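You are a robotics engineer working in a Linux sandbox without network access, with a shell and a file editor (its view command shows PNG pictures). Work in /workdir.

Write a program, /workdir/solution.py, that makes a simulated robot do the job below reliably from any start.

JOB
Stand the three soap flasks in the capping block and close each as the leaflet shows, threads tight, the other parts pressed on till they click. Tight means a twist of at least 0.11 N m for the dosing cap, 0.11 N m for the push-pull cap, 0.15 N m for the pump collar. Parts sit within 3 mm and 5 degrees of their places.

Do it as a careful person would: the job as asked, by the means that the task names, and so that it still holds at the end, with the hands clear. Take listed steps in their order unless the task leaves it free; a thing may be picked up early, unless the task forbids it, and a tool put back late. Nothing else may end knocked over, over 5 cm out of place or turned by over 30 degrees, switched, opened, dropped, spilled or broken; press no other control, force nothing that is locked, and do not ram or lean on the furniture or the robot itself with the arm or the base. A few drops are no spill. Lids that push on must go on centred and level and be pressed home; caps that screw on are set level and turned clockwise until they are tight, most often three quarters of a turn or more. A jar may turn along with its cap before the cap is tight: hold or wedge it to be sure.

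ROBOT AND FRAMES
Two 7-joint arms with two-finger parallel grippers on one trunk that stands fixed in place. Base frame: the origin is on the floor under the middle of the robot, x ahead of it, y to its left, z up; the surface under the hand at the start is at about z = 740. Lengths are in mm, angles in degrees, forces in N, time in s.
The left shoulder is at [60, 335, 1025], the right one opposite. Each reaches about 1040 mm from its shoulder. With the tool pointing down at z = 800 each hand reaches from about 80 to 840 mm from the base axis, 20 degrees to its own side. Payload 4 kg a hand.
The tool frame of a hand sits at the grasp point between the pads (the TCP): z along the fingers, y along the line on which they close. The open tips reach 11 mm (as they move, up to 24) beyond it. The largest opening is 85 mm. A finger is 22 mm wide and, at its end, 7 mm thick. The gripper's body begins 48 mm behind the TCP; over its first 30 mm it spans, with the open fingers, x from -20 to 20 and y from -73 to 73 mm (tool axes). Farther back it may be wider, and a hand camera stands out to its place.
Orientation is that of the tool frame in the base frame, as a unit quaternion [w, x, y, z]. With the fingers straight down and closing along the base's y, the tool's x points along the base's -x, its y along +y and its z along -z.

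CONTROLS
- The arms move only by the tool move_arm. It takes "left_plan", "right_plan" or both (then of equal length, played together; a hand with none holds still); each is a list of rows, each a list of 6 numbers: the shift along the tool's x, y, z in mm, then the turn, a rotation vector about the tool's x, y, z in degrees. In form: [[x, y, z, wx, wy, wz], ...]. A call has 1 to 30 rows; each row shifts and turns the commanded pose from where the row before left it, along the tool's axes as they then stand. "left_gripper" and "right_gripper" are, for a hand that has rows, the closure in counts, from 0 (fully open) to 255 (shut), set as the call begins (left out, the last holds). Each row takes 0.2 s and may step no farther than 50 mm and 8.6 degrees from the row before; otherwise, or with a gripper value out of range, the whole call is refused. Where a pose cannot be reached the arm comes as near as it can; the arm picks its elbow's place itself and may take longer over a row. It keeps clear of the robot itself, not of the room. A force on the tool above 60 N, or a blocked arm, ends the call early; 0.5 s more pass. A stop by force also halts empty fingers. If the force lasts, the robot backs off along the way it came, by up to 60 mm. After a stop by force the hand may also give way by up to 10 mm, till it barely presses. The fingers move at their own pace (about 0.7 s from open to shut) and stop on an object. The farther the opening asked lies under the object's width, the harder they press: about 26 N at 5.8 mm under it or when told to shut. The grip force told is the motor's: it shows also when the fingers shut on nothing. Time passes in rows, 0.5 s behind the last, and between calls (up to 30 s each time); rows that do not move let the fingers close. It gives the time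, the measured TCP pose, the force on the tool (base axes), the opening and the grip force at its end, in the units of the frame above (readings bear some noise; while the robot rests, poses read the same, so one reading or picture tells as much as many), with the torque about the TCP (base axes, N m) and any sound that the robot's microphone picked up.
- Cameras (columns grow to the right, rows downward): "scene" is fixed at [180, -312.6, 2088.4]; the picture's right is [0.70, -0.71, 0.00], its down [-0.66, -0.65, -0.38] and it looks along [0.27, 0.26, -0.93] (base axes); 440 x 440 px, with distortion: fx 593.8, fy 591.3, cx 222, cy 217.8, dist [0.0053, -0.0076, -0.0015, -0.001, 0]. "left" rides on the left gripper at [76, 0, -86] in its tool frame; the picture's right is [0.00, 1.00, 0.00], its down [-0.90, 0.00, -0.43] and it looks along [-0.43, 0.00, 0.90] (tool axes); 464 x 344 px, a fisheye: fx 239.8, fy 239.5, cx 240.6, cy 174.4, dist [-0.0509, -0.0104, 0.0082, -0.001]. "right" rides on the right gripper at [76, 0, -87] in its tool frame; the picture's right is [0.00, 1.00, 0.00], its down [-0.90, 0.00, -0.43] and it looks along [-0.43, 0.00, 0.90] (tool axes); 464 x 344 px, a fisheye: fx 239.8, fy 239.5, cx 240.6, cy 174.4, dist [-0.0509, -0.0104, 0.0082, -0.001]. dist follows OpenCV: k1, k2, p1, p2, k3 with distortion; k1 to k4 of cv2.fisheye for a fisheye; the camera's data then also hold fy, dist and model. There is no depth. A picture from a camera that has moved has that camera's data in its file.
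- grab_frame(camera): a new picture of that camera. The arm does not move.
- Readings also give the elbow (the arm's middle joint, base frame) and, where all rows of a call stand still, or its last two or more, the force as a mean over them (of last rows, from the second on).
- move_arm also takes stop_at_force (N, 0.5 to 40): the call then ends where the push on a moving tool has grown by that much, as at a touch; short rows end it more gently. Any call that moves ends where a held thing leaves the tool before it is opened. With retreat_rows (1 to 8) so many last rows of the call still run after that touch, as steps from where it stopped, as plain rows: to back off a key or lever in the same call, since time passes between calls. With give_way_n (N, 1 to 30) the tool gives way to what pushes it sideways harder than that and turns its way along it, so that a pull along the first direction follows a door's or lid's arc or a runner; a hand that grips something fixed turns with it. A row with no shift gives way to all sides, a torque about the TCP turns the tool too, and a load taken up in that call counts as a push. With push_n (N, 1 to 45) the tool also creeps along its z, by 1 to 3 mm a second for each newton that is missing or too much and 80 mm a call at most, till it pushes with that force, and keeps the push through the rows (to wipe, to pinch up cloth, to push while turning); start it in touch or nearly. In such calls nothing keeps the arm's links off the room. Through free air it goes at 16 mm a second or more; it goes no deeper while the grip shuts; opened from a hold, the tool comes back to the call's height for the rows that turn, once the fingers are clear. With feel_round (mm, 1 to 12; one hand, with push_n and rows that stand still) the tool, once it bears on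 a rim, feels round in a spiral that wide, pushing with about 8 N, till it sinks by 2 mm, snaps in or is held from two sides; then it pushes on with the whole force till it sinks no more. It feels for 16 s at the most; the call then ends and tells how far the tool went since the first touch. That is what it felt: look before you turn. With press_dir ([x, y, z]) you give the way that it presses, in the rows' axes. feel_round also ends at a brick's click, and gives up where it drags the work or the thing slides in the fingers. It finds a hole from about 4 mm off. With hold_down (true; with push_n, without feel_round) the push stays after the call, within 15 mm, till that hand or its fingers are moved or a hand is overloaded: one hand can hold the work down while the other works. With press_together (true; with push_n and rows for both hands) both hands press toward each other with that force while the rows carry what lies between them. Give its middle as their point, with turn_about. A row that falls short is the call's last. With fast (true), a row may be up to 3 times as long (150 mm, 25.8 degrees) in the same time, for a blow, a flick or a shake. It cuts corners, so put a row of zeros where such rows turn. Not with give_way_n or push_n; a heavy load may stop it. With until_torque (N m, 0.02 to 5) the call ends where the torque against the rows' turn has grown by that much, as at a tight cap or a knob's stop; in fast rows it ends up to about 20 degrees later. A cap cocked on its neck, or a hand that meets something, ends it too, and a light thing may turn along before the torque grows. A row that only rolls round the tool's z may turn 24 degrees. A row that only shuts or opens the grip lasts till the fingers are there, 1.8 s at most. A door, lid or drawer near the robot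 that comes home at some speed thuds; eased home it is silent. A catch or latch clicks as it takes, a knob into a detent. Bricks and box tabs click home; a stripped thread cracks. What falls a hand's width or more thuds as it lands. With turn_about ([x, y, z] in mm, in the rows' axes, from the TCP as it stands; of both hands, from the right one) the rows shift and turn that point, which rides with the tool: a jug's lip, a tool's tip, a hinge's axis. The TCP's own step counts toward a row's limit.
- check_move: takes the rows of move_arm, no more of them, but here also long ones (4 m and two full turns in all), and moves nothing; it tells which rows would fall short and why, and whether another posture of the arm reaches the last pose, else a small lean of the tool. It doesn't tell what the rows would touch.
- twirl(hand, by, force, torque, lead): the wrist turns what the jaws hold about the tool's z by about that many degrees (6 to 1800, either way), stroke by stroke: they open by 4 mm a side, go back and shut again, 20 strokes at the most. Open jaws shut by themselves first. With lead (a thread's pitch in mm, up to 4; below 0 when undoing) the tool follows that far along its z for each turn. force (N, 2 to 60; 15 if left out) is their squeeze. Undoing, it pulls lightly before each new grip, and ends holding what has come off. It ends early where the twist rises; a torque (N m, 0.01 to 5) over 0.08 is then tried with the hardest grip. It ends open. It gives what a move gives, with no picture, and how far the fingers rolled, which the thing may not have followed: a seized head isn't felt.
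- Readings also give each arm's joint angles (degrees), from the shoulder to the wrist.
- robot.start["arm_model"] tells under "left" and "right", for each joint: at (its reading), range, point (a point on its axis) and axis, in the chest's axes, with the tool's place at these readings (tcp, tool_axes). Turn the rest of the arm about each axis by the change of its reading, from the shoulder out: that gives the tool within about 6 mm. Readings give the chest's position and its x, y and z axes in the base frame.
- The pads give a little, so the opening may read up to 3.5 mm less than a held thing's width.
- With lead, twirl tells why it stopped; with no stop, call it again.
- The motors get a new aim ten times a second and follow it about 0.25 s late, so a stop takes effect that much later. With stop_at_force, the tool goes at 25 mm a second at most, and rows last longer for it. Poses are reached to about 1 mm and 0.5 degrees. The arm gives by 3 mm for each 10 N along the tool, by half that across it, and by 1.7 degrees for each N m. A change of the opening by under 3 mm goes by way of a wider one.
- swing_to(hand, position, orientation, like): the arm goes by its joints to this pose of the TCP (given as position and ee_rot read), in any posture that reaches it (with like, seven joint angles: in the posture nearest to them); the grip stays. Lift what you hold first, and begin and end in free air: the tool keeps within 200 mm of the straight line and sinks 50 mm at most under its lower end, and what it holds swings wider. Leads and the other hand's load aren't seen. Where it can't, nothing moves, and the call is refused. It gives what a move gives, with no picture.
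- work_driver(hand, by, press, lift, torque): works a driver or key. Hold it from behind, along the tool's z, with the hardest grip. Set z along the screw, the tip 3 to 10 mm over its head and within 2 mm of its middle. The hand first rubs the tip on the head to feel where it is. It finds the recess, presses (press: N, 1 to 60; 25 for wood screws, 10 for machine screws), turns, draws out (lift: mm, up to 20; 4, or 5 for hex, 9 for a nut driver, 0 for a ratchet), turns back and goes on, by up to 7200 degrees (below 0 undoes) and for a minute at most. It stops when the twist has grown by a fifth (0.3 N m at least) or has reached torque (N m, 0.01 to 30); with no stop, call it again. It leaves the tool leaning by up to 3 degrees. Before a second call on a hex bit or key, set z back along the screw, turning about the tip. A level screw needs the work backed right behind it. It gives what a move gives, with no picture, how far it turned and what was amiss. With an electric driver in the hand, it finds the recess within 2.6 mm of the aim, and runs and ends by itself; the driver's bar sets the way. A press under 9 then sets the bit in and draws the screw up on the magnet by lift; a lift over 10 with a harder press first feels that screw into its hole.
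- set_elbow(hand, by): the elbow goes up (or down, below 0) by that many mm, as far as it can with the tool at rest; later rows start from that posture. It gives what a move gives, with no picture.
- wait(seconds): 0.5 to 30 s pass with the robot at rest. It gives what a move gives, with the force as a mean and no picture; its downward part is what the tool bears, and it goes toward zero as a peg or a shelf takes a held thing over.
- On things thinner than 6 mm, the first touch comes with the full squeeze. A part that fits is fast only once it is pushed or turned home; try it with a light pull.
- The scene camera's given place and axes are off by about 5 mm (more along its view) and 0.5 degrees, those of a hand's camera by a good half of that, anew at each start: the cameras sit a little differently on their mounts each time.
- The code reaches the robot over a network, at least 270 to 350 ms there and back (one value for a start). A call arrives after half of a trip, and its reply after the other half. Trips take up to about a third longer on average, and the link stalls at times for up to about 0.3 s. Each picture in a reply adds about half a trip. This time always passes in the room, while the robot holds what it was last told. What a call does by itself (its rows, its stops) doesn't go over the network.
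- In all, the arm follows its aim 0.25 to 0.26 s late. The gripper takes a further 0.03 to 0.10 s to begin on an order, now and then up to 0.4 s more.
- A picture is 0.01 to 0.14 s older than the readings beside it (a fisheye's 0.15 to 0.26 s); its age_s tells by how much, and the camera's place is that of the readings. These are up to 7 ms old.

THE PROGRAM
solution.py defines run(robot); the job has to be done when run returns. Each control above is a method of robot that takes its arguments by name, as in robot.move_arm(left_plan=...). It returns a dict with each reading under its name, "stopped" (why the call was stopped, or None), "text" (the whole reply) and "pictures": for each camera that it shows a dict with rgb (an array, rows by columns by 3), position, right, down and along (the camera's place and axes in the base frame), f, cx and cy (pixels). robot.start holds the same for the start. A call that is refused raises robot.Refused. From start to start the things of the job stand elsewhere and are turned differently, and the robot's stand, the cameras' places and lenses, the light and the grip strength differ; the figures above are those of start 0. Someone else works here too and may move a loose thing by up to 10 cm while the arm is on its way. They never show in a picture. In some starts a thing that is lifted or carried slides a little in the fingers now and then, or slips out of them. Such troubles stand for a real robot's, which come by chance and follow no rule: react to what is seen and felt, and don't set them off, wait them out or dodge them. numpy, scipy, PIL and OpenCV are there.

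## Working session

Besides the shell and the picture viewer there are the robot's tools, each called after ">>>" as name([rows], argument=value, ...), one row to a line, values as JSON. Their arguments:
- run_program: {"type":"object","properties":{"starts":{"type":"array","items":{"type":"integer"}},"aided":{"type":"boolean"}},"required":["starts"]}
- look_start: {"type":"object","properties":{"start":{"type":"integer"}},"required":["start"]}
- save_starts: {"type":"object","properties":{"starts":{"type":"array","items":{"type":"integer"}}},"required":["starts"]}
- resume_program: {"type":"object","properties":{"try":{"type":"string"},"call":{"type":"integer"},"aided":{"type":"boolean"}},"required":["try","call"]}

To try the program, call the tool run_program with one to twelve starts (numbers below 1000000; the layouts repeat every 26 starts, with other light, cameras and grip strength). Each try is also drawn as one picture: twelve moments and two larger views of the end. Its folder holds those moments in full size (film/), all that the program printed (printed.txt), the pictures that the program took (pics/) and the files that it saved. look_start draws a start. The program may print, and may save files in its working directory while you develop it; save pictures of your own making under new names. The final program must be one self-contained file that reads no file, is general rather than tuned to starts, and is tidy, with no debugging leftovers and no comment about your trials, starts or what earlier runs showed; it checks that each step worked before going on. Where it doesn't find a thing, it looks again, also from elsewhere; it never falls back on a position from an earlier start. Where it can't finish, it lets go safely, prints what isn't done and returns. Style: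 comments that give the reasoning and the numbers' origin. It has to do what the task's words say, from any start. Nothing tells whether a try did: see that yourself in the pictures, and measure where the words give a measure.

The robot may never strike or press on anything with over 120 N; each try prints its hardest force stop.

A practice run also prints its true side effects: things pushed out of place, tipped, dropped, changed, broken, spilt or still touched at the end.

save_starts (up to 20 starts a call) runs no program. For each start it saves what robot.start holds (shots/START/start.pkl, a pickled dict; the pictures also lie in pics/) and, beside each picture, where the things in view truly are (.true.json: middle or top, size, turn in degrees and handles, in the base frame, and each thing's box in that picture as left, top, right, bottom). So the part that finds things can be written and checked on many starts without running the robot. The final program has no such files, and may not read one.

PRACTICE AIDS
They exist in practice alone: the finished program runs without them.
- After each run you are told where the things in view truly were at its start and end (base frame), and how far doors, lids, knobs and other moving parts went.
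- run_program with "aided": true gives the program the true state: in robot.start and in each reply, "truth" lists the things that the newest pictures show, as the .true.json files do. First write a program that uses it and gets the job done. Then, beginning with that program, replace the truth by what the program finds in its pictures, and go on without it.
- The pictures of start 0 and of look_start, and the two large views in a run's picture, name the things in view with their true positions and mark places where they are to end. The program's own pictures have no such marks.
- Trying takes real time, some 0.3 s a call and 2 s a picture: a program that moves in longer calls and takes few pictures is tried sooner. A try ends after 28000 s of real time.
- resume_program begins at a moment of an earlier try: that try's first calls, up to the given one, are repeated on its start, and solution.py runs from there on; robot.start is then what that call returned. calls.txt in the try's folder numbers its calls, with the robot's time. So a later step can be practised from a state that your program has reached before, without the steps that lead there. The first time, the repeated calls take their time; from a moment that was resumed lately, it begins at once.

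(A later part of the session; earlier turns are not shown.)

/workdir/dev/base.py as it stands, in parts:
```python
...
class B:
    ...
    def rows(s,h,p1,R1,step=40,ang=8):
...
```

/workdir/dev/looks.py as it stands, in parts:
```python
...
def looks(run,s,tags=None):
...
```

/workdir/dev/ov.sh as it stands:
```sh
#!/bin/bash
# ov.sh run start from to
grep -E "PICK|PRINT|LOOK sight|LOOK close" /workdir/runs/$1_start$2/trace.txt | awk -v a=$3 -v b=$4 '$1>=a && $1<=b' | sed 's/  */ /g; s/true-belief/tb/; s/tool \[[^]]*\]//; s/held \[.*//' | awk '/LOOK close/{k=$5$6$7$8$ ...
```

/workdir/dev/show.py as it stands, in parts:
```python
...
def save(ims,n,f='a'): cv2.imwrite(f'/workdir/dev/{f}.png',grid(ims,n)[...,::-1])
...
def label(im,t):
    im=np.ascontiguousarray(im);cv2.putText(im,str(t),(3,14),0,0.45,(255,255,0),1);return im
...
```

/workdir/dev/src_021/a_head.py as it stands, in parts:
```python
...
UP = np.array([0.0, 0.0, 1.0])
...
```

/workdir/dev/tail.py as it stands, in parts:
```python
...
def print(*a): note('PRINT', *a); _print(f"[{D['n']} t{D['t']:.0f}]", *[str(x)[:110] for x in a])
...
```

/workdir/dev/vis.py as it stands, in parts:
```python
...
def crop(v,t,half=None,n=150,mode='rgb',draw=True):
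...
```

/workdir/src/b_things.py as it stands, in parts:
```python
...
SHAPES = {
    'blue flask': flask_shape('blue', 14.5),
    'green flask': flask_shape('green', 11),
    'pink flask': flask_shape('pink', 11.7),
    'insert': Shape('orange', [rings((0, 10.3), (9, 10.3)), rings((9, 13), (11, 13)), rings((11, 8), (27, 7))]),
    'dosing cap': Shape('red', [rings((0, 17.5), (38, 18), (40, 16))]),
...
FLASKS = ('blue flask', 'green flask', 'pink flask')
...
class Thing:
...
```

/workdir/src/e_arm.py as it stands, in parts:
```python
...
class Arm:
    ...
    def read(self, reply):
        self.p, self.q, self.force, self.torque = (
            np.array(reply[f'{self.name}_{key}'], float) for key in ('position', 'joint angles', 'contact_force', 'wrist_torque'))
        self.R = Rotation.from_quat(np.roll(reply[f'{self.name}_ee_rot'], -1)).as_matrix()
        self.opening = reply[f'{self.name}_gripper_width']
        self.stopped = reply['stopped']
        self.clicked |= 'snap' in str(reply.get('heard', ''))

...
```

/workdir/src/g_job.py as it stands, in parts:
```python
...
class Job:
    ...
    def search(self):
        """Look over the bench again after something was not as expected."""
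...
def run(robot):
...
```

>>> run_program(starts=[130,131,132,133,134,135,136,137,138,139,143,144], aided=true)

```text
start 130: the program ran to its end; ended at 1475 s after 482 calls; force stops 0; side effects: cl pourer on the floor; picture: runs/037_start130/film.png
truly, at the start (base frame, mm): laundry soap flask middle [619.0, 311.0, 800.0], turned -8.0 degrees; dish soap flask middle [510.0, 414.0, 800.0], turned -93.0 degrees; hand soap flask middle [706.0, 233.0, 800.0], turned -177.0 degrees; pump body middle [701.0, -259.0, 811.0], turned -90.0 degrees; pouring insert middle [708.0, 84.0, 753.0], turned -89.0 degrees; dosing cap middle [800.0, -216.0, 760.0], turned 60.0 degrees; push-pull cap middle [363.0, -44.0, 758.0], turned -80.0 degrees; push-pull nozzle middle [457.0, 15.0, 749.0], turned -148.0 degrees; dust cover middle [471.0, 100.0, 754.0], turned -159.0 degrees; pump collar middle [591.0, -338.0, 749.0], turned 144.0 degrees; pump head middle [559.0, -267.0, 762.0], turned -105.0 degrees; closure board middle [633.0, -197.0, 789.0], turned -90.0 degrees
truly, at the end (base frame, mm): laundry soap flask middle [610.0, 185.0, 808.0], turned -93.0 degrees; dish soap flask middle [611.0, 99.0, 808.0], turned -88.0 degrees; hand soap flask middle [611.0, 15.0, 808.0], turned -89.0 degrees; pump body middle [701.0, -259.0, 811.0], turned -90.0 degrees; dosing cap middle [800.0, -216.0, 760.0], turned 60.0 degrees; push-pull cap middle [363.0, -44.0, 758.0], turned -80.0 degrees; push-pull nozzle middle [461.0, 18.0, 749.0], turned -151.0 degrees; dust cover middle [471.0, 100.0, 754.0], turned -159.0 degrees; pump collar middle [591.0, -338.0, 749.0], turned 144.0 degrees; pump head middle [559.0, -267.0, 762.0], turned -105.0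 degrees; closure board middle [633.0, -197.0, 789.0], turned -90.0 degrees
[64 t214] pink flask: the pink flask slipped out of the fingers
[179 t606] DROP pink flask [ 480.  -140.3  800.4]
[181 t609] pink flask: the pink flask slipped out of the fingers
[243 t796] DROP pink flask [568.8 -26.7 821.2]
[245 t798] pink flask: the pink flask slid so far that the fingers hold it by another part
[247 t802] DROP pink flask [ 464.3 -114.1  828.3]
[249 t804] pink flask: the pink flask slipped out of the fingers
[322 t1016] DROP insert [595.7 182.7 899.8]
[324 t1019] insert: the insert slipped out of the fingers
[378 t1169] insert: nowhere to be seen: insert
[430 t1323] insert: nowhere to be seen: insert
[482 t1475] insert: nowhere to be seen: insert
[482 t1475] Not done: insert, dosing cap, push-pull cap, nozzle, dust cover, pump, collar, pump head.

start 131: the program ran to its end; ended at 1605 s after 492 calls; force stops 0; side effects: none; picture: runs/037_start131/film.png
truly, at the start (base frame, mm): laundry soap flask middle [536.0, 127.0, 800.0], turned -78.0 degrees; dish soap flask middle [575.0, 355.0, 800.0], turned 50.0 degrees; hand soap flask middle [666.0, 433.0, 800.0], turned -94.0 degrees; pump body middle [751.0, -259.0, 811.0], turned -90.0 degrees; pouring insert middle [826.0, -198.0, 753.0], turned 120.0 degrees; dosing cap middle [533.0, -300.0, 760.0], turned -23.0 degrees; push-pull cap middle [683.0, -111.0, 768.0], turned -151.0 degrees; push-pull nozzle middle [720.0, -40.0, 749.0], turned -130.0 degrees; dust cover middle [780.0, -329.0, 754.0], turned 174.0 degrees; pump collar middle [537.0, 7.0, 749.0], turned -115.0 degrees; pump head middle [462.0, 62.0, 752.0], turned -125.0 degrees; closure board middle [683.0, -197.0, 789.0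], turned -90.0 degrees
truly, at the end (base frame, mm): laundry soap flask middle [661.0, 185.0, 808.0], turned -90.0 degrees; dish soap flask middle [661.0, 100.0, 808.0], turned 89.0 degrees; hand soap flask middle [646.0, 24.0, 822.0], turned 88.0 degrees; pump body middle [751.0, -259.0, 811.0], turned -90.0 degrees; pouring insert middle [826.0, -198.0, 753.0], turned 120.0 degrees; dosing cap middle [533.0, -300.0, 760.0], turned -23.0 degrees; push-pull cap middle [683.0, -111.0, 768.0], turned -151.0 degrees; push-pull nozzle middle [480.0, -120.0, 749.0], turned -131.0 degrees; dust cover middle [780.0, -329.0, 754.0], turned 174.0 degrees; pump collar middle [522.0, -10.0, 749.0], turned -128.0 degrees; pump head middle [462.0, 62.0, 752.0], turned -125.0 degrees
[79 t263] green flask: the green flask slipped out of the fingers
[135 t428] pink flask: the pink flask slipped out of the fingers
[167 t529] DROP pink flask [651.4  20.3 840.4]
[169 t531] pink flask: the pink flask slipped out of the fingers
[210 t661] pink flask: the pink flask is not where it was
[246 t774] pink flask: the fingers met something on the way down to the pink flask
[311 t982] DROP pink flask [663.9  12.3 845.9]
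[313 t985] pink flask: the pink flask slipped out of the fingers
[347 t1095] pink flask: the pink flask is not where it was
[381 t1215] pink flask: the pink flask is not where it was
[418 t1346] pink flask: the fingers met something on the way down to the pink flask
[454 t1478] pink flask: the fingers met something on the way down to the pink flask
[490 t1600] pink flask: the fingers met something on the way down to the pink flask
[492 t1605] Not done: pink flask, insert, dosing cap, push-pull cap, nozzle, dust cover, pump, collar, pump head.

start 132: the program ran to its end; ended at 1200 s after 412 calls; force stops 0; side effects: none; picture: runs/037_start132/film.png
truly, at the start (base frame, mm): laundry soap flask middle [758.0, 361.0, 800.0], turned -147.0 degrees; dish soap flask middle [698.0, 189.0, 800.0], turned 116.0 degrees; hand soap flask middle [621.0, 321.0, 800.0], turned -78.0 degrees; pump body middle [701.0, -359.0, 811.0], turned -90.0 degrees; pouring insert middle [491.0, -368.0, 753.0], turned -46.0 degrees; dosing cap middle [699.0, -121.0, 760.0], turned 37.0 degrees; push-pull cap middle [653.0, -484.0, 758.0], turned 162.0 degrees; push-pull nozzle middle [486.0, -297.0, 749.0], turned 99.0 degrees; dust cover middle [466.0, -60.0, 754.0], turned -56.0 degrees; pump collar middle [856.0, -193.0, 749.0], turned 6.0 degrees; pump head middle [606.0, -351.0, 762.0], turned 104.0 degrees; closure board middle [633.0, -297.0, 789.0], turned -90.0 degrees; closure leaflet middle [858.0, 76.0, 873.0], turned -93.0 degrees
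truly, at the end (base frame, mm): laundry soap flask middle [611.0, 86.0, 808.0], turned -90.0 degrees; dish soap flask middle [611.0, 0.0, 808.0], turned 90.0 degrees; hand soap flask middle [610.0, -85.0, 808.0], turned -90.0 degrees; pump body middle [701.0, -359.0, 811.0], turned -90.0 degrees; dosing cap middle [611.0, 86.0, 874.0], turned -106.0 degrees; push-pull cap middle [611.0, 0.0, 871.0], turned 110.0 degrees; push-pull nozzle middle [597.0, -52.0, 784.0], turned 119.0 degrees; dust cover middle [466.0, -60.0, 754.0], turned -56.0 degrees; pump collar middle [856.0, -193.0, 749.0], turned 6.0 degrees; pump head middle [606.0, -351.0, 762.0], turned 104.0 degrees; closure board middle [633.0, -297.0, 789.0], turned -90.0 degrees
[113 t336] DROP dosing cap [610.9  85.4 924.7]
[115 t338] dosing cap: the dosing cap slipped out of the fingers
[210 t621] DROP nozzle [604.1 -99.4 924. ]
[212 t624] nozzle: the nozzle slipped out of the fingers
[252 t754] DROP nozzle [608.5 -48.3 917.8]
[254 t757] nozzle: the nozzle slipped out of the fingers
[308 t905] nozzle: nowhere to be seen: nozzle
[360 t1052] nozzle: nowhere to be seen: nozzle
[412 t1199] nozzle: nowhere to be seen: nozzle
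[412 t1199] Not done: nozzle, dust cover, pump, collar, pump head.

start 133: the program ran to its end; ended at 1359 s after 510 calls; force stops 0; side effects: none; picture: runs/037_start133/film.png
truly, at the start (base frame, mm): laundry soap flask middle [598.0, 317.0, 800.0], turned 62.0 degrees; dish soap flask middle [606.0, 217.0, 800.0], turned -32.0 degrees; hand soap flask middle [550.0, -37.0, 800.0], turned -91.0 degrees; pump body middle [751.0, -359.0, 811.0], turned -90.0 degrees; pouring insert middle [545.0, -354.0, 753.0], turned -146.0 degrees; dosing cap middle [836.0, -314.0, 757.0], turned 83.0 degrees; push-pull cap middle [649.0, -293.0, 768.0], turned -105.0 degrees; push-pull nozzle middle [601.0, -79.0, 749.0], turned -126.0 degrees; dust cover middle [502.0, -177.0, 754.0], turned 75.0 degrees; pump collar middle [593.0, -475.0, 749.0], turned -101.0 degrees; pump head middle [445.0, -90.0, 752.0], turned 110.0 degrees; closure board middle [683.0, -297.0, 789.0], turned -90.0 degrees; closure leaflet middle [816.0, 69.0, 873.0], turned -88.0 degrees
truly, at the end (base frame, mm): laundry soap flask middle [660.0, 85.0, 808.0], turned 89.0 degrees; dish soap flask middle [660.0, 0.0, 808.0], turned -90.0 degrees; hand soap flask middle [659.0, -85.0, 808.0], turned -91.0 degrees; pump body middle [659.0, -85.0, 841.0], turned -64.0 degrees; dosing cap middle [660.0, 85.0, 874.0], turned -65.0 degrees; push-pull cap middle [660.0, 0.0, 871.0], turned 103.0 degrees; push-pull nozzle middle [660.0, 0.0, 885.0], turned -53.0 degrees; dust cover middle [660.0, 0.0, 886.0], turned 97.0 degrees; pump collar middle [659.0, -85.0, 864.0], turned 110.0 degrees; pump head middle [650.0, -85.0, 899.0], turned -91.0 degrees; closure board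 middle [683.0, -297.0, 789.0], turned -90.0 degrees
[103 t287] DROP dosing cap [544.2 -35.1 833.9]
[105 t290] dosing cap: the dosing cap slipped out of the fingers
[143 t402] dosing cap: the dosing cap slipped out of the fingers
[181 t510] DROP dosing cap [494.1 169.2 804.1]
[183 t513] dosing cap: the dosing cap slipped out of the fingers
[222 t625] DROP dosing cap [461.   59.3 784.1]
[224 t628] dosing cap: the dosing cap slipped out of the fingers
[333 t908] DROP nozzle [652.7 -10.3 922.7]
[335 t911] nozzle: the nozzle slipped out of the fingers
[510 t1358] The three flasks stand in the block and are closed.

start 134: the program ran to its end; ended at 1477 s after 564 calls; force stops 0; side effects: none; picture: runs/037_start134/film.png
truly, at the start (base frame, mm): laundry soap flask middle [691.0, 201.0, 800.0], turned -111.0 degrees; dish soap flask middle [629.0, 404.0, 800.0], turned -145.0 degrees; hand soap flask middle [587.0, 129.0, 800.0], turned 122.0 degrees; pump body middle [794.0, -385.0, 811.0], turned -94.0 degrees; pouring insert middle [616.0, 33.0, 753.0], turned 45.0 degrees; dosing cap middle [796.0, -113.0, 760.0], turned 96.0 degrees; push-pull cap middle [531.0, -295.0, 758.0], turned 177.0 degrees; push-pull nozzle middle [524.0, -23.0, 749.0], turned 117.0 degrees; dust cover middle [753.0, -257.0, 764.0], turned 179.0 degrees; pump collar middle [888.0, -263.0, 749.0], turned -76.0 degrees; pump head middle [682.0, -284.0, 762.0], turned -89.0 degrees; closure board middle [731.0, -318.0, 789.0], turned -94.0 degrees
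truly, at the end (base frame, mm): laundry soap flask middle [709.0, 85.0, 808.0], turned 90.0 degrees; dish soap flask middle [711.0, 1.0, 808.0], turned 90.0 degrees; hand soap flask middle [711.0, -85.0, 808.0], turned 90.0 degrees; pump body middle [710.0, -84.0, 841.0], turned -70.0 degrees; dosing cap middle [709.0, 85.0, 874.0], turned -122.0 degrees; push-pull cap middle [711.0, 1.0, 871.0], turned -98.0 degrees; push-pull nozzle middle [711.0, 1.0, 885.0], turned 144.0 degrees; dust cover middle [711.0, 1.0, 886.0], turned -158.0 degrees; pump collar middle [711.0, -85.0, 864.0], turned 107.0 degrees; pump head middle [701.0, -84.0, 899.0], turned -89.0 degrees
[97 t304] DROP insert [687.6  68.8 909.6]
[99 t306] insert: the insert slipped out of the fingers
[164 t501] DROP insert [647.2  23.2 911.4]
[166 t504] insert: the insert slipped out of the fingers
[207 t641] DROP insert [514.3 148.  798.1]
[209 t643] insert: the insert slipped out of the fingers
[285 t839] DROP dosing cap [685.8  70.7 924.1]
[287 t841] dosing cap: the dosing cap slipped out of the fingers
[564 t1476] The three flasks stand in the block and are closed.

start 135: the program ran to its end; ended at 1525 s after 535 calls; force stops 0; side effects: none; picture: runs/037_start135/film.png
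truly, at the start (base frame, mm): laundry soap flask middle [672.0, 270.0, 800.0], turned -123.0 degrees; dish soap flask middle [714.0, 442.0, 800.0], turned -149.0 degrees; hand soap flask middle [421.0, 321.0, 800.0], turned -145.0 degrees; pump body middle [746.0, -318.0, 811.0], turned -93.0 degrees; pouring insert middle [579.0, 114.0, 753.0], turned -112.0 degrees; dosing cap middle [587.0, -334.0, 770.0], turned 110.0 degrees; push-pull cap middle [895.0, -388.0, 758.0], turned -26.0 degrees; push-pull nozzle middle [928.0, -202.0, 749.0], turned 176.0 degrees; dust cover middle [583.0, 18.0, 754.0], turned -16.0 degrees; pump collar middle [485.0, -289.0, 749.0], turned -147.0 degrees; pump head middle [638.0, -112.0, 752.0], turned -123.0 degrees; closure board middle [681.0, -253.0, 789.0], turned -93.0 degrees
truly, at the end (base frame, mm): laundry soap flask middle [660.0, 135.0, 808.0], turned -90.0 degrees; dish soap flask middle [660.0, 50.0, 808.0], turned 89.0 degrees; hand soap flask middle [660.0, -35.0, 808.0], turned -90.0 degrees; pump body middle [660.0, -35.0, 841.0], turned -65.0 degrees; dosing cap middle [660.0, 135.0, 874.0], turned 76.0 degrees; push-pull cap middle [660.0, 50.0, 871.0], turned -99.0 degrees; push-pull nozzle middle [660.0, 50.0, 885.0], turned -176.0 degrees; dust cover middle [660.0, 50.0, 886.0], turned 17.0 degrees; pump collar middle [660.0, -35.0, 864.0], turned 83.0 degrees; pump head middle [650.0, -35.0, 899.0], turned -90.0 degrees; closure board middle [681.0, -253.0, 789.0], turned -93.0 degrees
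[75 t266] insert: the insert is not where it was
[121 t386] DROP dosing cap [684.5  -4.4 928.5]
[123 t388] dosing cap: the dosing cap slipped out of the fingers
[192 t597] DROP dosing cap [481.8  -1.1 800.5]
[194 t600] dosing cap: the dosing cap slipped out of the fingers
[234 t717] DROP dosing cap [ 461.  -140.   803.1]
[236 t720] dosing cap: the dosing cap slipped out of the fingers
[270 t820] dosing cap: a place is out of reach
[373 t1107] DROP push-pull cap [660.3  49.7 900.2]
[375 t1110] push-pull cap: the push-pull cap slipped out of the fingers
[535 t1525] The three flasks stand in the block and are closed.

start 136: the program ran to its end; ended at 1245 s after 453 calls; force stops 0; side effects: cl cover on the floor; picture: runs/037_start136/film.png
truly, at the start (base frame, mm): laundry soap flask middle [648.0, 391.0, 800.0], turned 21.0 degrees; dish soap flask middle [494.0, 226.0, 800.0], turned -126.0 degrees; hand soap flask middle [565.0, 169.0, 800.0], turned 95.0 degrees; pump body middle [737.0, -248.0, 811.0], turned -94.0 degrees; pouring insert middle [523.0, -231.0, 753.0], turned 113.0 degrees; dosing cap middle [750.0, 28.0, 760.0], turned -128.0 degrees; push-pull cap middle [943.0, -220.0, 758.0], turned -157.0 degrees; push-pull nozzle middle [745.0, -30.0, 749.0], turned -42.0 degrees; dust cover middle [542.0, -21.0, 754.0], turned -54.0 degrees; pump collar middle [536.0, 73.0, 749.0], turned 60.0 degrees; pump head middle [614.0, -253.0, 762.0], turned 118.0 degrees; closure board middle [673.0, -181.0, 789.0], turned -94.0 degrees
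truly, at the end (base frame, mm): laundry soap flask middle [659.0, 185.0, 808.0], turned 90.0 degrees; dish soap flask middle [660.0, 100.0, 808.0], turned -91.0 degrees; hand soap flask middle [661.0, 16.0, 808.0], turned 90.0 degrees; pump body middle [737.0, -248.0, 811.0], turned -94.0 degrees; dosing cap middle [659.0, 185.0, 874.0], turned 53.0 degrees; push-pull cap middle [660.0, 100.0, 871.0], turned 158.0 degrees; push-pull nozzle middle [660.0, 100.0, 885.0], turned -100.0 degrees; pump collar middle [536.0, 73.0, 749.0], turned 60.0 degrees; pump head middle [614.0, -253.0, 762.0], turned 118.0 degrees
[88 t246] DROP insert [661.6 185.6 919.5]
[90 t248] insert: the insert slipped out of the fingers
[174 t479] DROP push-pull cap [746.1  17.9 919.9]
[176 t481] push-pull cap: the push-pull cap slipped out of the fingers
[206 t575] push-pull cap: the push-pull cap slid so far that the fingers hold it by another part
[210 t584] DROP push-pull cap [480.9 -81.8 853.3]
[212 t586] push-pull cap: the push-pull cap slipped out of the fingers
[294 t790] DROP dust cover [646.7  80.9 927.8]
[296 t793] dust cover: the dust cover slipped out of the fingers
[349 t957] dust cover: nowhere to be seen: dust cover
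[401 t1100] dust cover: nowhere to be seen: dust cover
[453 t1245] dust cover: nowhere to be seen: dust cover
[453 t1245] Not done: dust cover, pump, collar, pump head.

start 137: the program ran to its end; ended at 1939 s after 751 calls; force stops 0; side effects: none; picture: runs/037_start137/film.png
truly, at the start (base frame, mm): laundry soap flask middle [670.0, 291.0, 800.0], turned -74.0 degrees; dish soap flask middle [518.0, 162.0, 800.0], turned 177.0 degrees; hand soap flask middle [674.0, 401.0, 800.0], turned 179.0 degrees; pump body middle [751.0, -359.0, 811.0], turned -90.0 degrees; pouring insert middle [702.0, -286.0, 763.0], turned 34.0 degrees; dosing cap middle [837.0, -266.0, 760.0], turned 93.0 degrees; push-pull cap middle [529.0, 47.0, 758.0], turned -120.0 degrees; push-pull nozzle middle [481.0, -322.0, 749.0], turned -137.0 degrees; dust cover middle [849.0, -332.0, 754.0], turned 27.0 degrees; pump collar middle [769.0, -103.0, 749.0], turned -167.0 degrees; pump head middle [513.0, -251.0, 752.0], turned 27.0 degrees; closure board middle [683.0, -297.0, 789.0], turned -90.0 degrees
truly, at the end (base frame, mm): laundry soap flask middle [660.0, 84.0, 808.0], turned -90.0 degrees; dish soap flask middle [661.0, 0.0, 808.0], turned -90.0 degrees; hand soap flask middle [660.0, -85.0, 808.0], turned 89.0 degrees; pump body middle [660.0, -84.0, 841.0], turned -74.0 degrees; dosing cap middle [660.0, 84.0, 874.0], turned 151.0 degrees; push-pull cap middle [661.0, -1.0, 871.0], turned 9.0 degrees; push-pull nozzle middle [661.0, 0.0, 885.0], turned -100.0 degrees; dust cover middle [661.0, -1.0, 886.0], turned 56.0 degrees; pump collar middle [660.0, -85.0, 864.0], turned 1.0 degrees; pump head middle [650.0, -84.0, 899.0],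 turned -90.0 degrees; closure board middle [683.0, -297.0, 789.0], turned -90.0 degrees
[128 t398] DROP dosing cap [724.5   5.6 924.1]
[130 t401] dosing cap: the dosing cap slipped out of the fingers
[201 t633] DROP dosing cap [610.5  42.2 927.8]
[203 t636] dosing cap: the dosing cap slipped out of the fingers
[242 t744] DROP dosing cap [519.5 106.6 789.3]
[244 t747] dosing cap: the dosing cap slipped out of the fingers
[349 t1036] DROP push-pull cap [642.    2.3 899.4]
[351 t1039] push-pull cap: the push-pull cap slipped out of the fingers
[436 t1208] push-pull cap: the push-pull cap would not go on
[529 t1389] push-pull cap: the push-pull cap would not go on
[751 t1939] The three flasks stand in the block and are closed.

start 138: the program ran to its end; ended at 694 s after 237 calls; force stops 0; side effects: none; picture: runs/037_start138/film.png
truly, at the start (base frame, mm): laundry soap flask middle [550.0, 255.0, 800.0], turned -136.0 degrees; dish soap flask middle [516.0, 489.0, 800.0], turned 129.0 degrees; hand soap flask middle [719.0, 423.0, 800.0], turned 44.0 degrees; pump body middle [751.0, -259.0, 811.0], turned -90.0 degrees; pouring insert middle [634.0, -70.0, 753.0], turned -35.0 degrees; dosing cap middle [572.0, 154.0, 760.0], turned -61.0 degrees; push-pull cap middle [447.0, 126.0, 758.0], turned -118.0 degrees; push-pull nozzle middle [742.0, 104.0, 749.0], turned -49.0 degrees; dust cover middle [662.0, -188.0, 764.0], turned -71.0 degrees; pump collar middle [846.0, -138.0, 749.0], turned 98.0 degrees; pump head middle [520.0, -307.0, 752.0], turned 3.0 degrees; closure board middle [683.0, -197.0, 789.0], turned -90.0 degrees
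truly, at the end (base frame, mm): laundry soap flask middle [660.0, 184.0, 808.0], turned -89.0 degrees; dish soap flask middle [660.0, 100.0, 808.0], turned 92.0 degrees; hand soap flask middle [659.0, 15.0, 808.0], turned -90.0 degrees; pump body middle [751.0, -259.0, 811.0], turned -90.0 degrees; pouring insert middle [677.0, 144.0, 790.0], turned 54.0 degrees; dosing cap middle [572.0, 154.0, 760.0], turned -61.0 degrees; push-pull cap middle [447.0, 126.0, 758.0], turned -118.0 degrees; push-pull nozzle middle [481.0, 60.0, 749.0], turned -44.0 degrees; dust cover middle [662.0, -188.0, 764.0], turned -71.0 degrees; pump collar middle [846.0, -138.0, 749.0], turned 98.0 degrees; pump head middle [520.0, -307.0, 752.0], turned 3.0 degrees
[87 t238] DROP insert [659.8 120.  900.2]
[89 t240] insert: the insert slipped out of the fingers
[142 t381] insert: the insert is stuck where it cannot be gripped
[184 t511] insert: the insert is stuck where it cannot be gripped
[235 t677] insert: the insert is stuck where it cannot be gripped
[237 t694] Not done: insert, dosing cap, push-pull cap, nozzle, dust cover, pump, collar, pump head.

start 139: the program ran to its end; ended at 1808 s after 659 calls; force stops 0; side effects: none; picture: runs/037_start139/film.png
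truly, at the start (base frame, mm): laundry soap flask middle [420.0, 357.0, 800.0], turned -125.0 degrees; dish soap flask middle [760.0, 431.0, 800.0], turned -143.0 degrees; hand soap flask middle [597.0, 453.0, 800.0], turned -94.0 degrees; pump body middle [701.0, -309.0, 811.0], turned -90.0 degrees; pouring insert middle [696.0, 27.0, 753.0], turned 49.0 degrees; dosing cap middle [435.0, -168.0, 760.0], turned 16.0 degrees; push-pull cap middle [535.0, -388.0, 758.0], turned 151.0 degrees; push-pull nozzle middle [615.0, 40.0, 757.0], turned -147.0 degrees; dust cover middle [857.0, -158.0, 754.0], turned 52.0 degrees; pump collar middle [461.0, 88.0, 749.0], turned -27.0 degrees; pump head middle [693.0, -446.0, 752.0], turned -65.0 degrees; closure board middle [633.0, -247.0, 789.0], turned -90.0 degrees
truly, at the end (base frame, mm): laundry soap flask middle [611.0, 136.0, 808.0], turned -91.0 degrees; dish soap flask middle [610.0, 50.0, 808.0], turned -90.0 degrees; hand soap flask middle [610.0, -36.0, 808.0], turned -90.0 degrees; pump body middle [610.0, -35.0, 841.0], turned -57.0 degrees; dosing cap middle [611.0, 136.0, 874.0], turned 113.0 degrees; push-pull cap middle [610.0, 50.0, 871.0], turned -83.0 degrees; push-pull nozzle middle [610.0, 50.0, 885.0], turned -158.0 degrees; dust cover middle [610.0, 50.0, 886.0], turned 71.0 degrees; pump collar middle [610.0, -36.0, 864.0], turned 107.0 degrees; pump head middle [601.0, -35.0, 899.0], turned -90.0 degrees; closure board middle [632.0, -246.0, 789.0], turned -90.0 degrees
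[54 t220] blue flask: the nozzle is not where it was
[118 t414] green flask: the green flask slipped out of the fingers
[179 t574] DROP insert [632.1 107.2 901.6]
[181 t577] insert: the insert slipped out of the fingers
[227 t687] DROP dosing cap [577.1  33.8 925.5]
[229 t690] dosing cap: the dosing cap slipped out of the fingers
[267 t807] DROP dosing cap [ 416.1 -128.4  794.7]
[269 t810] dosing cap: the dosing cap slipped out of the fingers
[355 t1041] DROP dosing cap [599.4  95.5 920.4]
[357 t1044] dosing cap: the dosing cap slipped out of the fingers
[451 t1289] push-pull cap: the push-pull cap is not where it was
[482 t1362] push-pull cap: the push-pull cap slipped out of the fingers
[659 t1808] The three flasks stand in the block and are closed.

start 143: the program ran to its end; ended at 1555 s after 592 calls; force stops 0; side effects: none; picture: runs/037_start143/film.png
truly, at the start (base frame, mm): laundry soap flask middle [704.0, 407.0, 800.0], turned -171.0 degrees; dish soap flask middle [648.0, 519.0, 800.0], turned -113.0 degrees; hand soap flask middle [516.0, 289.0, 800.0], turned 82.0 degrees; pump body middle [768.0, -291.0, 811.0], turned -87.0 degrees; pouring insert middle [554.0, -19.0, 753.0], turned -97.0 degrees; dosing cap middle [682.0, -216.0, 770.0], turned -179.0 degrees; push-pull cap middle [768.0, 93.0, 758.0], turned -170.0 degrees; push-pull nozzle middle [790.0, -326.0, 759.0], turned -128.0 degrees; dust cover middle [500.0, 71.0, 754.0], turned -98.0 degrees; pump collar middle [583.0, 50.0, 749.0], turned -63.0 degrees; pump head middle [501.0, -156.0, 752.0], turned -137.0 degrees; closure board middle [697.0, -232.0, 789.0], turned -87.0 degrees
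truly, at the end (base frame, mm): laundry soap flask middle [661.0, 184.0, 808.0], turned 90.0 degrees; dish soap flask middle [661.0, 100.0, 808.0], turned -90.0 degrees; hand soap flask middle [660.0, 15.0, 808.0], turned 89.0 degrees; dosing cap middle [661.0, 184.0, 874.0], turned 26.0 degrees; push-pull cap middle [661.0, 100.0, 871.0], turned -80.0 degrees; dust cover middle [661.0, 100.0, 886.0], turned -97.0 degrees; pump collar middle [660.0, 15.0, 864.0], turned 113.0 degrees; pump head middle [650.0, 15.0, 899.0], turned -89.0 degrees
[107 t310] DROP dosing cap [688.3  80.6 908.4]
[109 t312] dosing cap: the dosing cap slipped out of the fingers
[178 t506] DROP dosing cap [482.3 -59.5 800.5]
[180 t508] dosing cap: the dosing cap slipped out of the fingers
[220 t617] DROP dosing cap [627.6 113.2 924.3]
[222 t620] dosing cap: the dosing cap slipped out of the fingers
[319 t880] DROP push-pull cap [661.1  99.9 900. ]
[321 t882] push-pull cap: the push-pull cap slipped out of the fingers
[500 t1318] collar: the collar would not go on
[592 t1554] The three flasks stand in the block and are closed.

start 144: the program ran to its end; ended at 913 s after 295 calls; force stops 0; side effects: none; picture: runs/037_start144/film.png
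truly, at the start (base frame, mm): laundry soap flask middle [664.0, 362.0, 800.0], turned 1.0 degrees; dish soap flask middle [571.0, 335.0, 800.0], turned 30.0 degrees; hand soap flask middle [420.0, 517.0, 800.0], turned 54.0 degrees; pump body middle [701.0, -259.0, 811.0], turned -90.0 degrees; pouring insert middle [504.0, -139.0, 753.0], turned -42.0 degrees; dosing cap middle [480.0, 158.0, 760.0], turned 130.0 degrees; push-pull cap middle [622.0, -45.0, 761.0], turned 142.0 degrees; push-pull nozzle middle [529.0, -192.0, 759.0], turned -26.0 degrees; dust cover middle [716.0, 22.0, 754.0], turned -126.0 degrees; pump collar middle [801.0, -172.0, 749.0], turned -113.0 degrees; pump head middle [671.0, -126.0, 762.0], turned 32.0 degrees; closure board middle [633.0, -197.0, 789.0], turned -90.0 degrees; closure leaflet middle [868.0, 89.0, 873.0], turned -94.0 degrees
truly, at the end (base frame, mm): laundry soap flask middle [611.0, 184.0, 808.0], turned -90.0 degrees; dish soap flask middle [611.0, 99.0, 808.0], turned 89.0 degrees; hand soap flask middle [611.0, 16.0, 808.0], turned 90.0 degrees; pump body middle [701.0, -259.0, 811.0], turned -90.0 degrees; pouring insert middle [606.0, 96.0, 881.0], turned -15.0 degrees; dosing cap middle [480.0, 158.0, 760.0], turned 130.0 degrees; push-pull cap middle [434.0, -104.0, 758.0], turned -132.0 degrees; push-pull nozzle middle [529.0, -192.0, 759.0], turned -26.0 degrees; dust cover middle [716.0, 22.0, 754.0], turned -126.0 degrees; pump collar middle [801.0, -172.0, 749.0], turned -113.0 degrees; pump head middle [671.0, -126.0, 762.0], turned 32.0 degrees; closure board middle [633.0, -197.0, 789.0], turned -90.0 degrees
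[135 t441] DROP insert [606.5  96.1 910.8]
[137 t444] insert: the insert slipped out of the fingers
[191 t601] insert: nowhere to be seen: insert
[243 t757] insert: nowhere to be seen: insert
[295 t913] insert: nowhere to be seen: insert
[295 t913] Not done: insert, dosing cap, push-pull cap, nozzle, dust cover, pump, collar, pump head.
```

```bash
cd /workdir; dev/ov.sh 037 131 160 500 | cut -c1-150; cd dev; cat > t9.py <<'E'
from looks import *
ims=[]
for s,name,n0,n1 in ((131,'pink flask',170,200),(131,'pink flask',314,345),(132,'nozzle',255,280),(138,'insert',90,115),(144,'insert',138,162)):
    k=0
    for l in looks('037',s):
        tr=l['truth'].get(name)
        if n0<l['n']<n1 and l['tag']=='overview':
            if tr: last=tr
    for l in looks('037',s):
        if n0<l['n']<n1 and l['tag']=='overview' and k<8:
            k+=1;t=Thing(name,np.array(last['centre'])-UP*SHAPES[name].height/2)
            ims.append(show.label(crop(l['view'],t,half=90 if name in FLASKS else 55,n=160,draw=False),f"{s} {l['n']}"))
    print(s,last)
show.save(ims,8)
E
python t9.py
```

```text
160 t502 LOOK sight pink flask tb [0.6 0.7 0. ]  tilt 0 yaw -96.0 foot 740.0
167 t529 PRINT DROP pink flask [651.4 20.3 840.4]
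169 t531 PRINT pink flask: the pink flask slipped out of the fingers
193 t605 LOOK close_ups pink flask tb [-3.4 -1.3 8. ]  tilt 112 yaw 74.0 foot 733.0
201 t634 LOOK close_ups pink flask tb [-12.6 -6.4 8. ]  tilt 112 yaw 74.0 foot 733.0
207 t654 PICK pink flask right lean 0/0 cost 7 open 48 from [529.8 29.4 766. ] tilt 90 to [540. 180. 766.] 
210 t661 LOOK sight pink flask tb [-12.6 -6.4 8. ]  tilt 112 yaw 74.0 foot 733.0
210 t661 PRINT pink flask: the pink flask is not where it was
234 t737 LOOK close_ups pink flask tb [-3.2 -1.2 8. ]  tilt 112 yaw 74.0 foot 733.0
240 t753 PICK pink flask right lean 44/46 cost 17 open 48 from [640.6 16.1 766. ] tilt 90 to [480. 180. 740.] 
243 t768 LOOK sight pink flask tb [-4.1 -5.9 8. ]  tilt 112 yaw 74.0 foot 733.0
246 t774 PRINT pink flask: the fingers met something on the way down to the pink flask
270 t854 LOOK close_ups pink flask tb [-28.4 27.7 -43. ]  tilt 90 yaw 47.0 foot 740.0
277 t878 PICK pink flask right lean 44/46 cost 41 open 66 from [601.1 -7.3 756.8] tilt 90 to [480. 180. 740.] 
280 t893 LOOK sight pink flask tb [-0. 0.5 0.2]  tilt 90 yaw 47.0 foot 740.0
295 t933 LOOK close_ups pink flask tb [-2. 4. 0.]  tilt 0 yaw 20.0 foot 740.0
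301 t955 PICK pink flask left lean 24/24 cost 10 open 48 from [477.8 184.6 740. ] tilt 0 to [660.9 15.9 748. ] 
304 t964 LOOK sight pink flask tb [ 0.2 -0.6 0. ]  tilt 0 yaw 20.0 foot 740.0
311 t982 PRINT DROP pink flask [663.9 12.3 845.9]
313 t985 PRINT pink flask: the pink flask slipped out of the fingers
337 t1059 LOOK close_ups pink flask tb [ 5.8 0.4 -13.5]  tilt 20 yaw 88.0 foot 755.0
344 t1080 PICK pink flask right lean 15/12 cost 11 open 48 from [663.4 37.4 746.3] tilt 16 to [480. 180. 740.] 
347 t1095 LOOK sight pink flask tb [-18.4 -11.4 15.7]  tilt 20 yaw 88.0 foot 755.0
347 t1095 PRINT pink flask: the pink flask is not where it was
371 t1172 LOOK close_ups pink flask tb [ 5.7 0.4 -13.5]  tilt 20 yaw 88.0 foot 755.0
378 t1201 PICK pink flask right lean 42/24 cost 34 open 59 from [668.9 16.4 747.4] tilt 19 to [480. 180. 740.] 
381 t1215 LOOK sight pink flask tb [-23.9 9.6 14.6]  tilt 20 yaw 88.0 foot 755.0
381 t1215 PRINT pink flask: the pink flask is not where it was
405 t1294 LOOK close_ups pink flask tb [ 5.9 0.3 -13.5]  tilt 20 yaw 88.0 foot 755.0
412 t1324 PICK pink flask right lean 53/36 cost 37 open 59 from [668.9 17. 747.4] tilt 19 to [480. 180. 740.] 
415 t1339 LOOK sight pink flask tb [-23.9 9. 14.6]  tilt 20 yaw 88.0 foot 755.0
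418 t1346 PRINT pink flask: the fingers met something on the way down to the pink flask
441 t1420 LOOK close_ups pink flask tb [ 5.6 0.2 -13.5]  tilt 20 yaw 88.0 foot 756.0
448 t1449 PICK pink flask right lean 42/24 cost 37 open 59 from [669.1 15.4 747.4] tilt 19 to [480. 180. 740.] 
451 t1471 LOOK sight pink flask tb [-24.1 9.6 14.6]  tilt 20 yaw 88.0 foot 756.0
454 t1478 PRINT pink flask: the fingers met something on the way down to the pink flask
477 t1551 LOOK close_ups pink flask tb [ 6.4 0.5 -13.5]  tilt 19 yaw 88.0 foot 756.0
484 t1577 PICK pink flask right lean 42/24 cost 38 open 66 from [669.5 14.4 747.3] tilt 19 to [480. 180. 740.] 
487 t1592 LOOK sight pink flask tb [-23.5 9.6 14.7]  tilt 19 yaw 88.0 foot 756.0
490 t1600 PRINT pink flask: the fingers met something on the way down to the pink flask
492 t1605 PRINT Not done: pink flask, insert, dosing cap, push-pull cap, nozzle, dust cover, pump, collar, pump head.
131 {'name': 'hand soap flask', 'centre': [577.0, 18.0, 774.0], 'size': [52.0, 34.0, 120.0], 'yaw': 74.0, 'tilt': 112, 'foot_top_z': [733.0, 815.0]}
131 {'name': 'hand soap flask', 'centre': [645.0, 26.0, 822.0], 'size': [52.0, 34.0, 120.0], 'yaw': 88.0, 'tilt': 20, 'foot_top_z': [755.0, 888.0]}
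132 {'name': 'push-pull nozzle', 'centre': [597.0, -52.0, 784.0], 'size': [18.0, 18.0, 18.0], 'yaw': 119.0, 'tilt': 89, 'foot_top_z': [772.0, 796.0]}
138 {'name': 'pouring insert', 'centre': [677.0, 144.0, 790.0], 'size': [27.0, 26.0, 27.0], 'yaw': 54.0, 'tilt': 69, 'foot_top_z': [769.0, 810.0]}
144 {'name': 'pouring insert', 'centre': [606.0, 96.0, 881.0], 'size': [27.0, 26.0, 27.0], 'yaw': -15.0, 'tilt': 0, 'foot_top_z': [868.0, 895.0]}
```

View /workdir/dev/a.png

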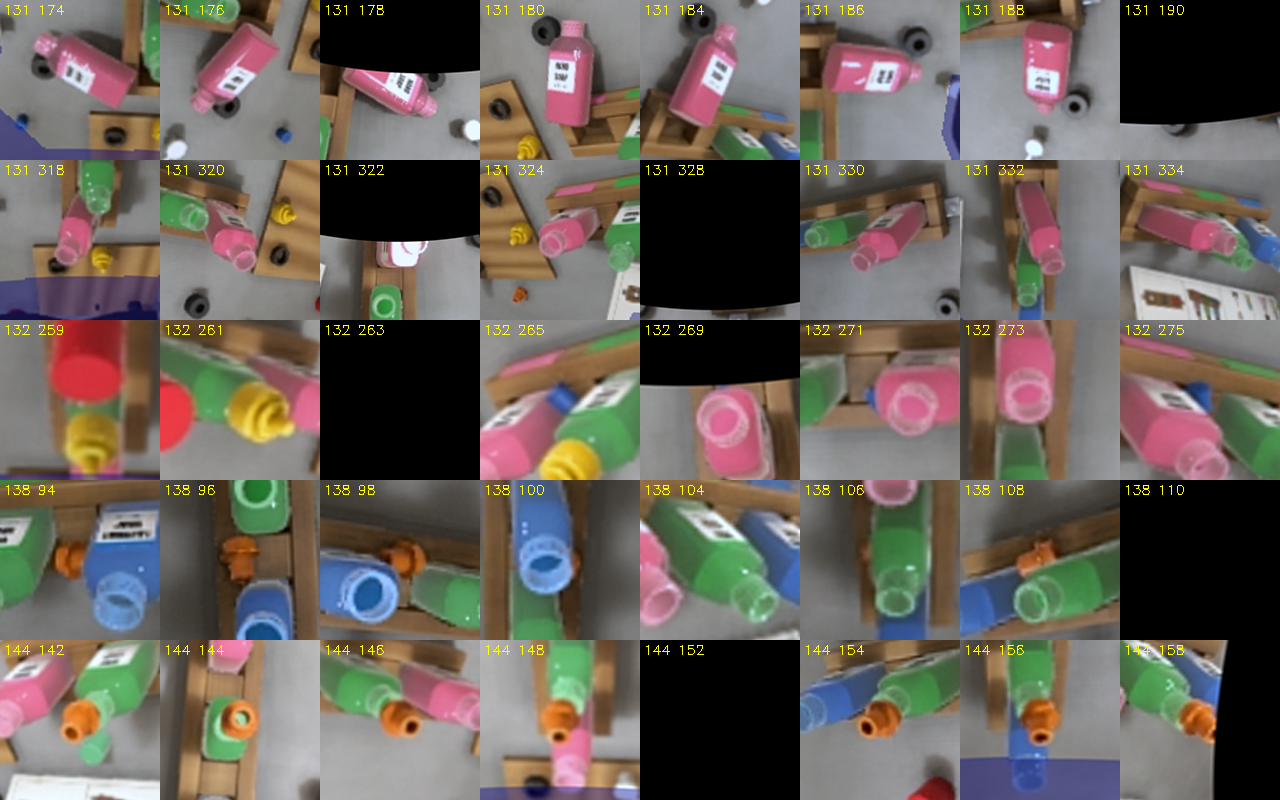

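```bash
cd /workdir; python - <<'E'
import glob,re
tot=0;rows=[]
for f in sorted(glob.glob('runs/0[23]*/trace.txt')):
    L=open(f).read().split('\n');run=f.split('/')[1]
    if int(run[:3])<21: continue
    tot+=sum(' PICK ' in l for l in L)
    for i,l in enumerate(L):
        if 'PRINT' in l and ('slipped' in l or 'slid so far' in l):
            prev=[x for x in L[max(0,i-6):i]]
            if any('DROP' in x or 'drop' in x for x in prev): continue
            m=[x for x in prev if ' . ' in x][-1]
            w=m.split();pos=re.search(r'\[([^\]]*)\]',m).group(1)
            if 'set_opening' in w[5]: continue
            rows.append((run,w[0],l.split('the ')[1].split(' sli')[0],w[5],pos,'slid' if 'slid so' in l else ''))
for r in rows: print(*r)
print(tot,'picks',len(rows),'slips')
E
```

```text
021_start16 71 green flask set_on<mount 612.4, 101.2, 849.7 
021_start8 287 pump head travel<set_on 650.2, -66.5, 945.4 
025_start0 257 nozzle travel<set_on 457.9, 11.0, 980.4 slid
025_start0 258 nozzle rise<free_hands 457.8, 10.4, 984.3 
027_start13 66 blue flask travel<set_on 685.5, 283.3, 898.3 
027_start13 125 blue flask travel<set_down 680.9, 276.6, 940.1 
027_start13 194 blue flask travel<set_down 400.2, 178.1, 939.8 
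027_start13 332 insert rise<pick 553.8, -17.8, 815.0 
027_start14 85 blue flask travel<set_on 646.4, 277.9, 899.8 
027_start14 130 blue flask travel<set_down 403.3, 49.2, 855.7 slid
027_start14 191 pink flask rise<pick 419.7, 516.3, 908.4 slid
027_start14 192 pink flask rise<free_hands 419.3, 516.1, 908.7 
027_start14 221 pink flask rise<pick 420.4, 519.7, 909.4 slid
027_start16 74 blue flask travel<set_on 600.9, 370.7, 903.6 
027_start17 231 dosing cap travel<set_on 660.7, 85.1, 950.9 
027_start8 56 green flask rise<pick 516.6, 487.1, 908.6 
027_start8 100 pink flask rise<pick 715.6, 422.4, 910.8 
031_start107 130 dosing cap travel<set_down 555.1, -32.9, 905.0 
031_start109 50 green flask rise<pick 709.8, 440.5, 909.9 slid
031_start113 121 green flask travel<set_on 748.8, 355.6, 928.0 
032_start20 39 blue flask rise<pick 471.6, 56.3, 909.4 slid
033_start116 231 dust cover travel<set_on 482.8, -4.1, 980.7 slid
033_start116 232 dust cover rise<free_hands 482.6, -4.4, 981.1 
033_start118 83 green flask rise<pick 570.0, 336.0, 910.5 
033_start122 88 green flask travel<set_on 659.1, 117.5, 1018.9 
033_start122 180 green flask travel<set_down 461.4, 227.9, 841.8 
033_start122 218 green flask rise<pick 459.2, 219.9, 839.6 
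033_start122 312 insert travel<set_on 660.7, 134.9, 934.9 
033_start123 43 nozzle travel<set_down 478.2, 97.9, 860.4 
033_start125 30 blue flask travel<set_on 614.2, 199.2, 937.6 
034_start0 260 pump head travel<set_on 608.8, 12.4, 967.6 
036_start0 365 dust cover travel<set_on 609.9, 35.9, 958.1 
036_start24 162 green flask rise<pick 548.9, 288.4, 908.7 slid
036_start24 198 green flask travel<set_on 487.9, 213.0, 981.6 
036_start24 313 push-pull cap rise<pick 943.3, -259.7, 825.2 
036_start7 195 pink flask rise<pick 671.3, 400.9, 910.9 slid
036_start7 429 insert rise<pick 478.5, 118.3, 816.6 
036_start7 890 insert travel<set_down 479.7, 120.3, 940.3 
036_start8 29 nozzle rise<pick 741.0, 105.5, 808.8 slid
036_start8 30 nozzle rise<free_hands 740.9, 105.6, 813.2 
037_start130 64 pink flask travel<set_on 703.7, 234.3, 1020.4 
037_start131 79 green flask travel<set_on 642.0, 231.2, 985.5 
037_start131 135 pink flask rise<pick 665.9, 432.7, 908.7 
037_start133 143 dosing cap travel<set_down 411.2, 141.6, 805.4 
037_start136 206 push-pull cap rise<pick 750.8, 28.7, 826.3 slid
037_start139 118 green flask rise<pick 757.2, 429.9, 909.5 
037_start139 482 push-pull cap travel<set_on 586.6, -222.9, 948.6 
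1333 picks 47 slips
```

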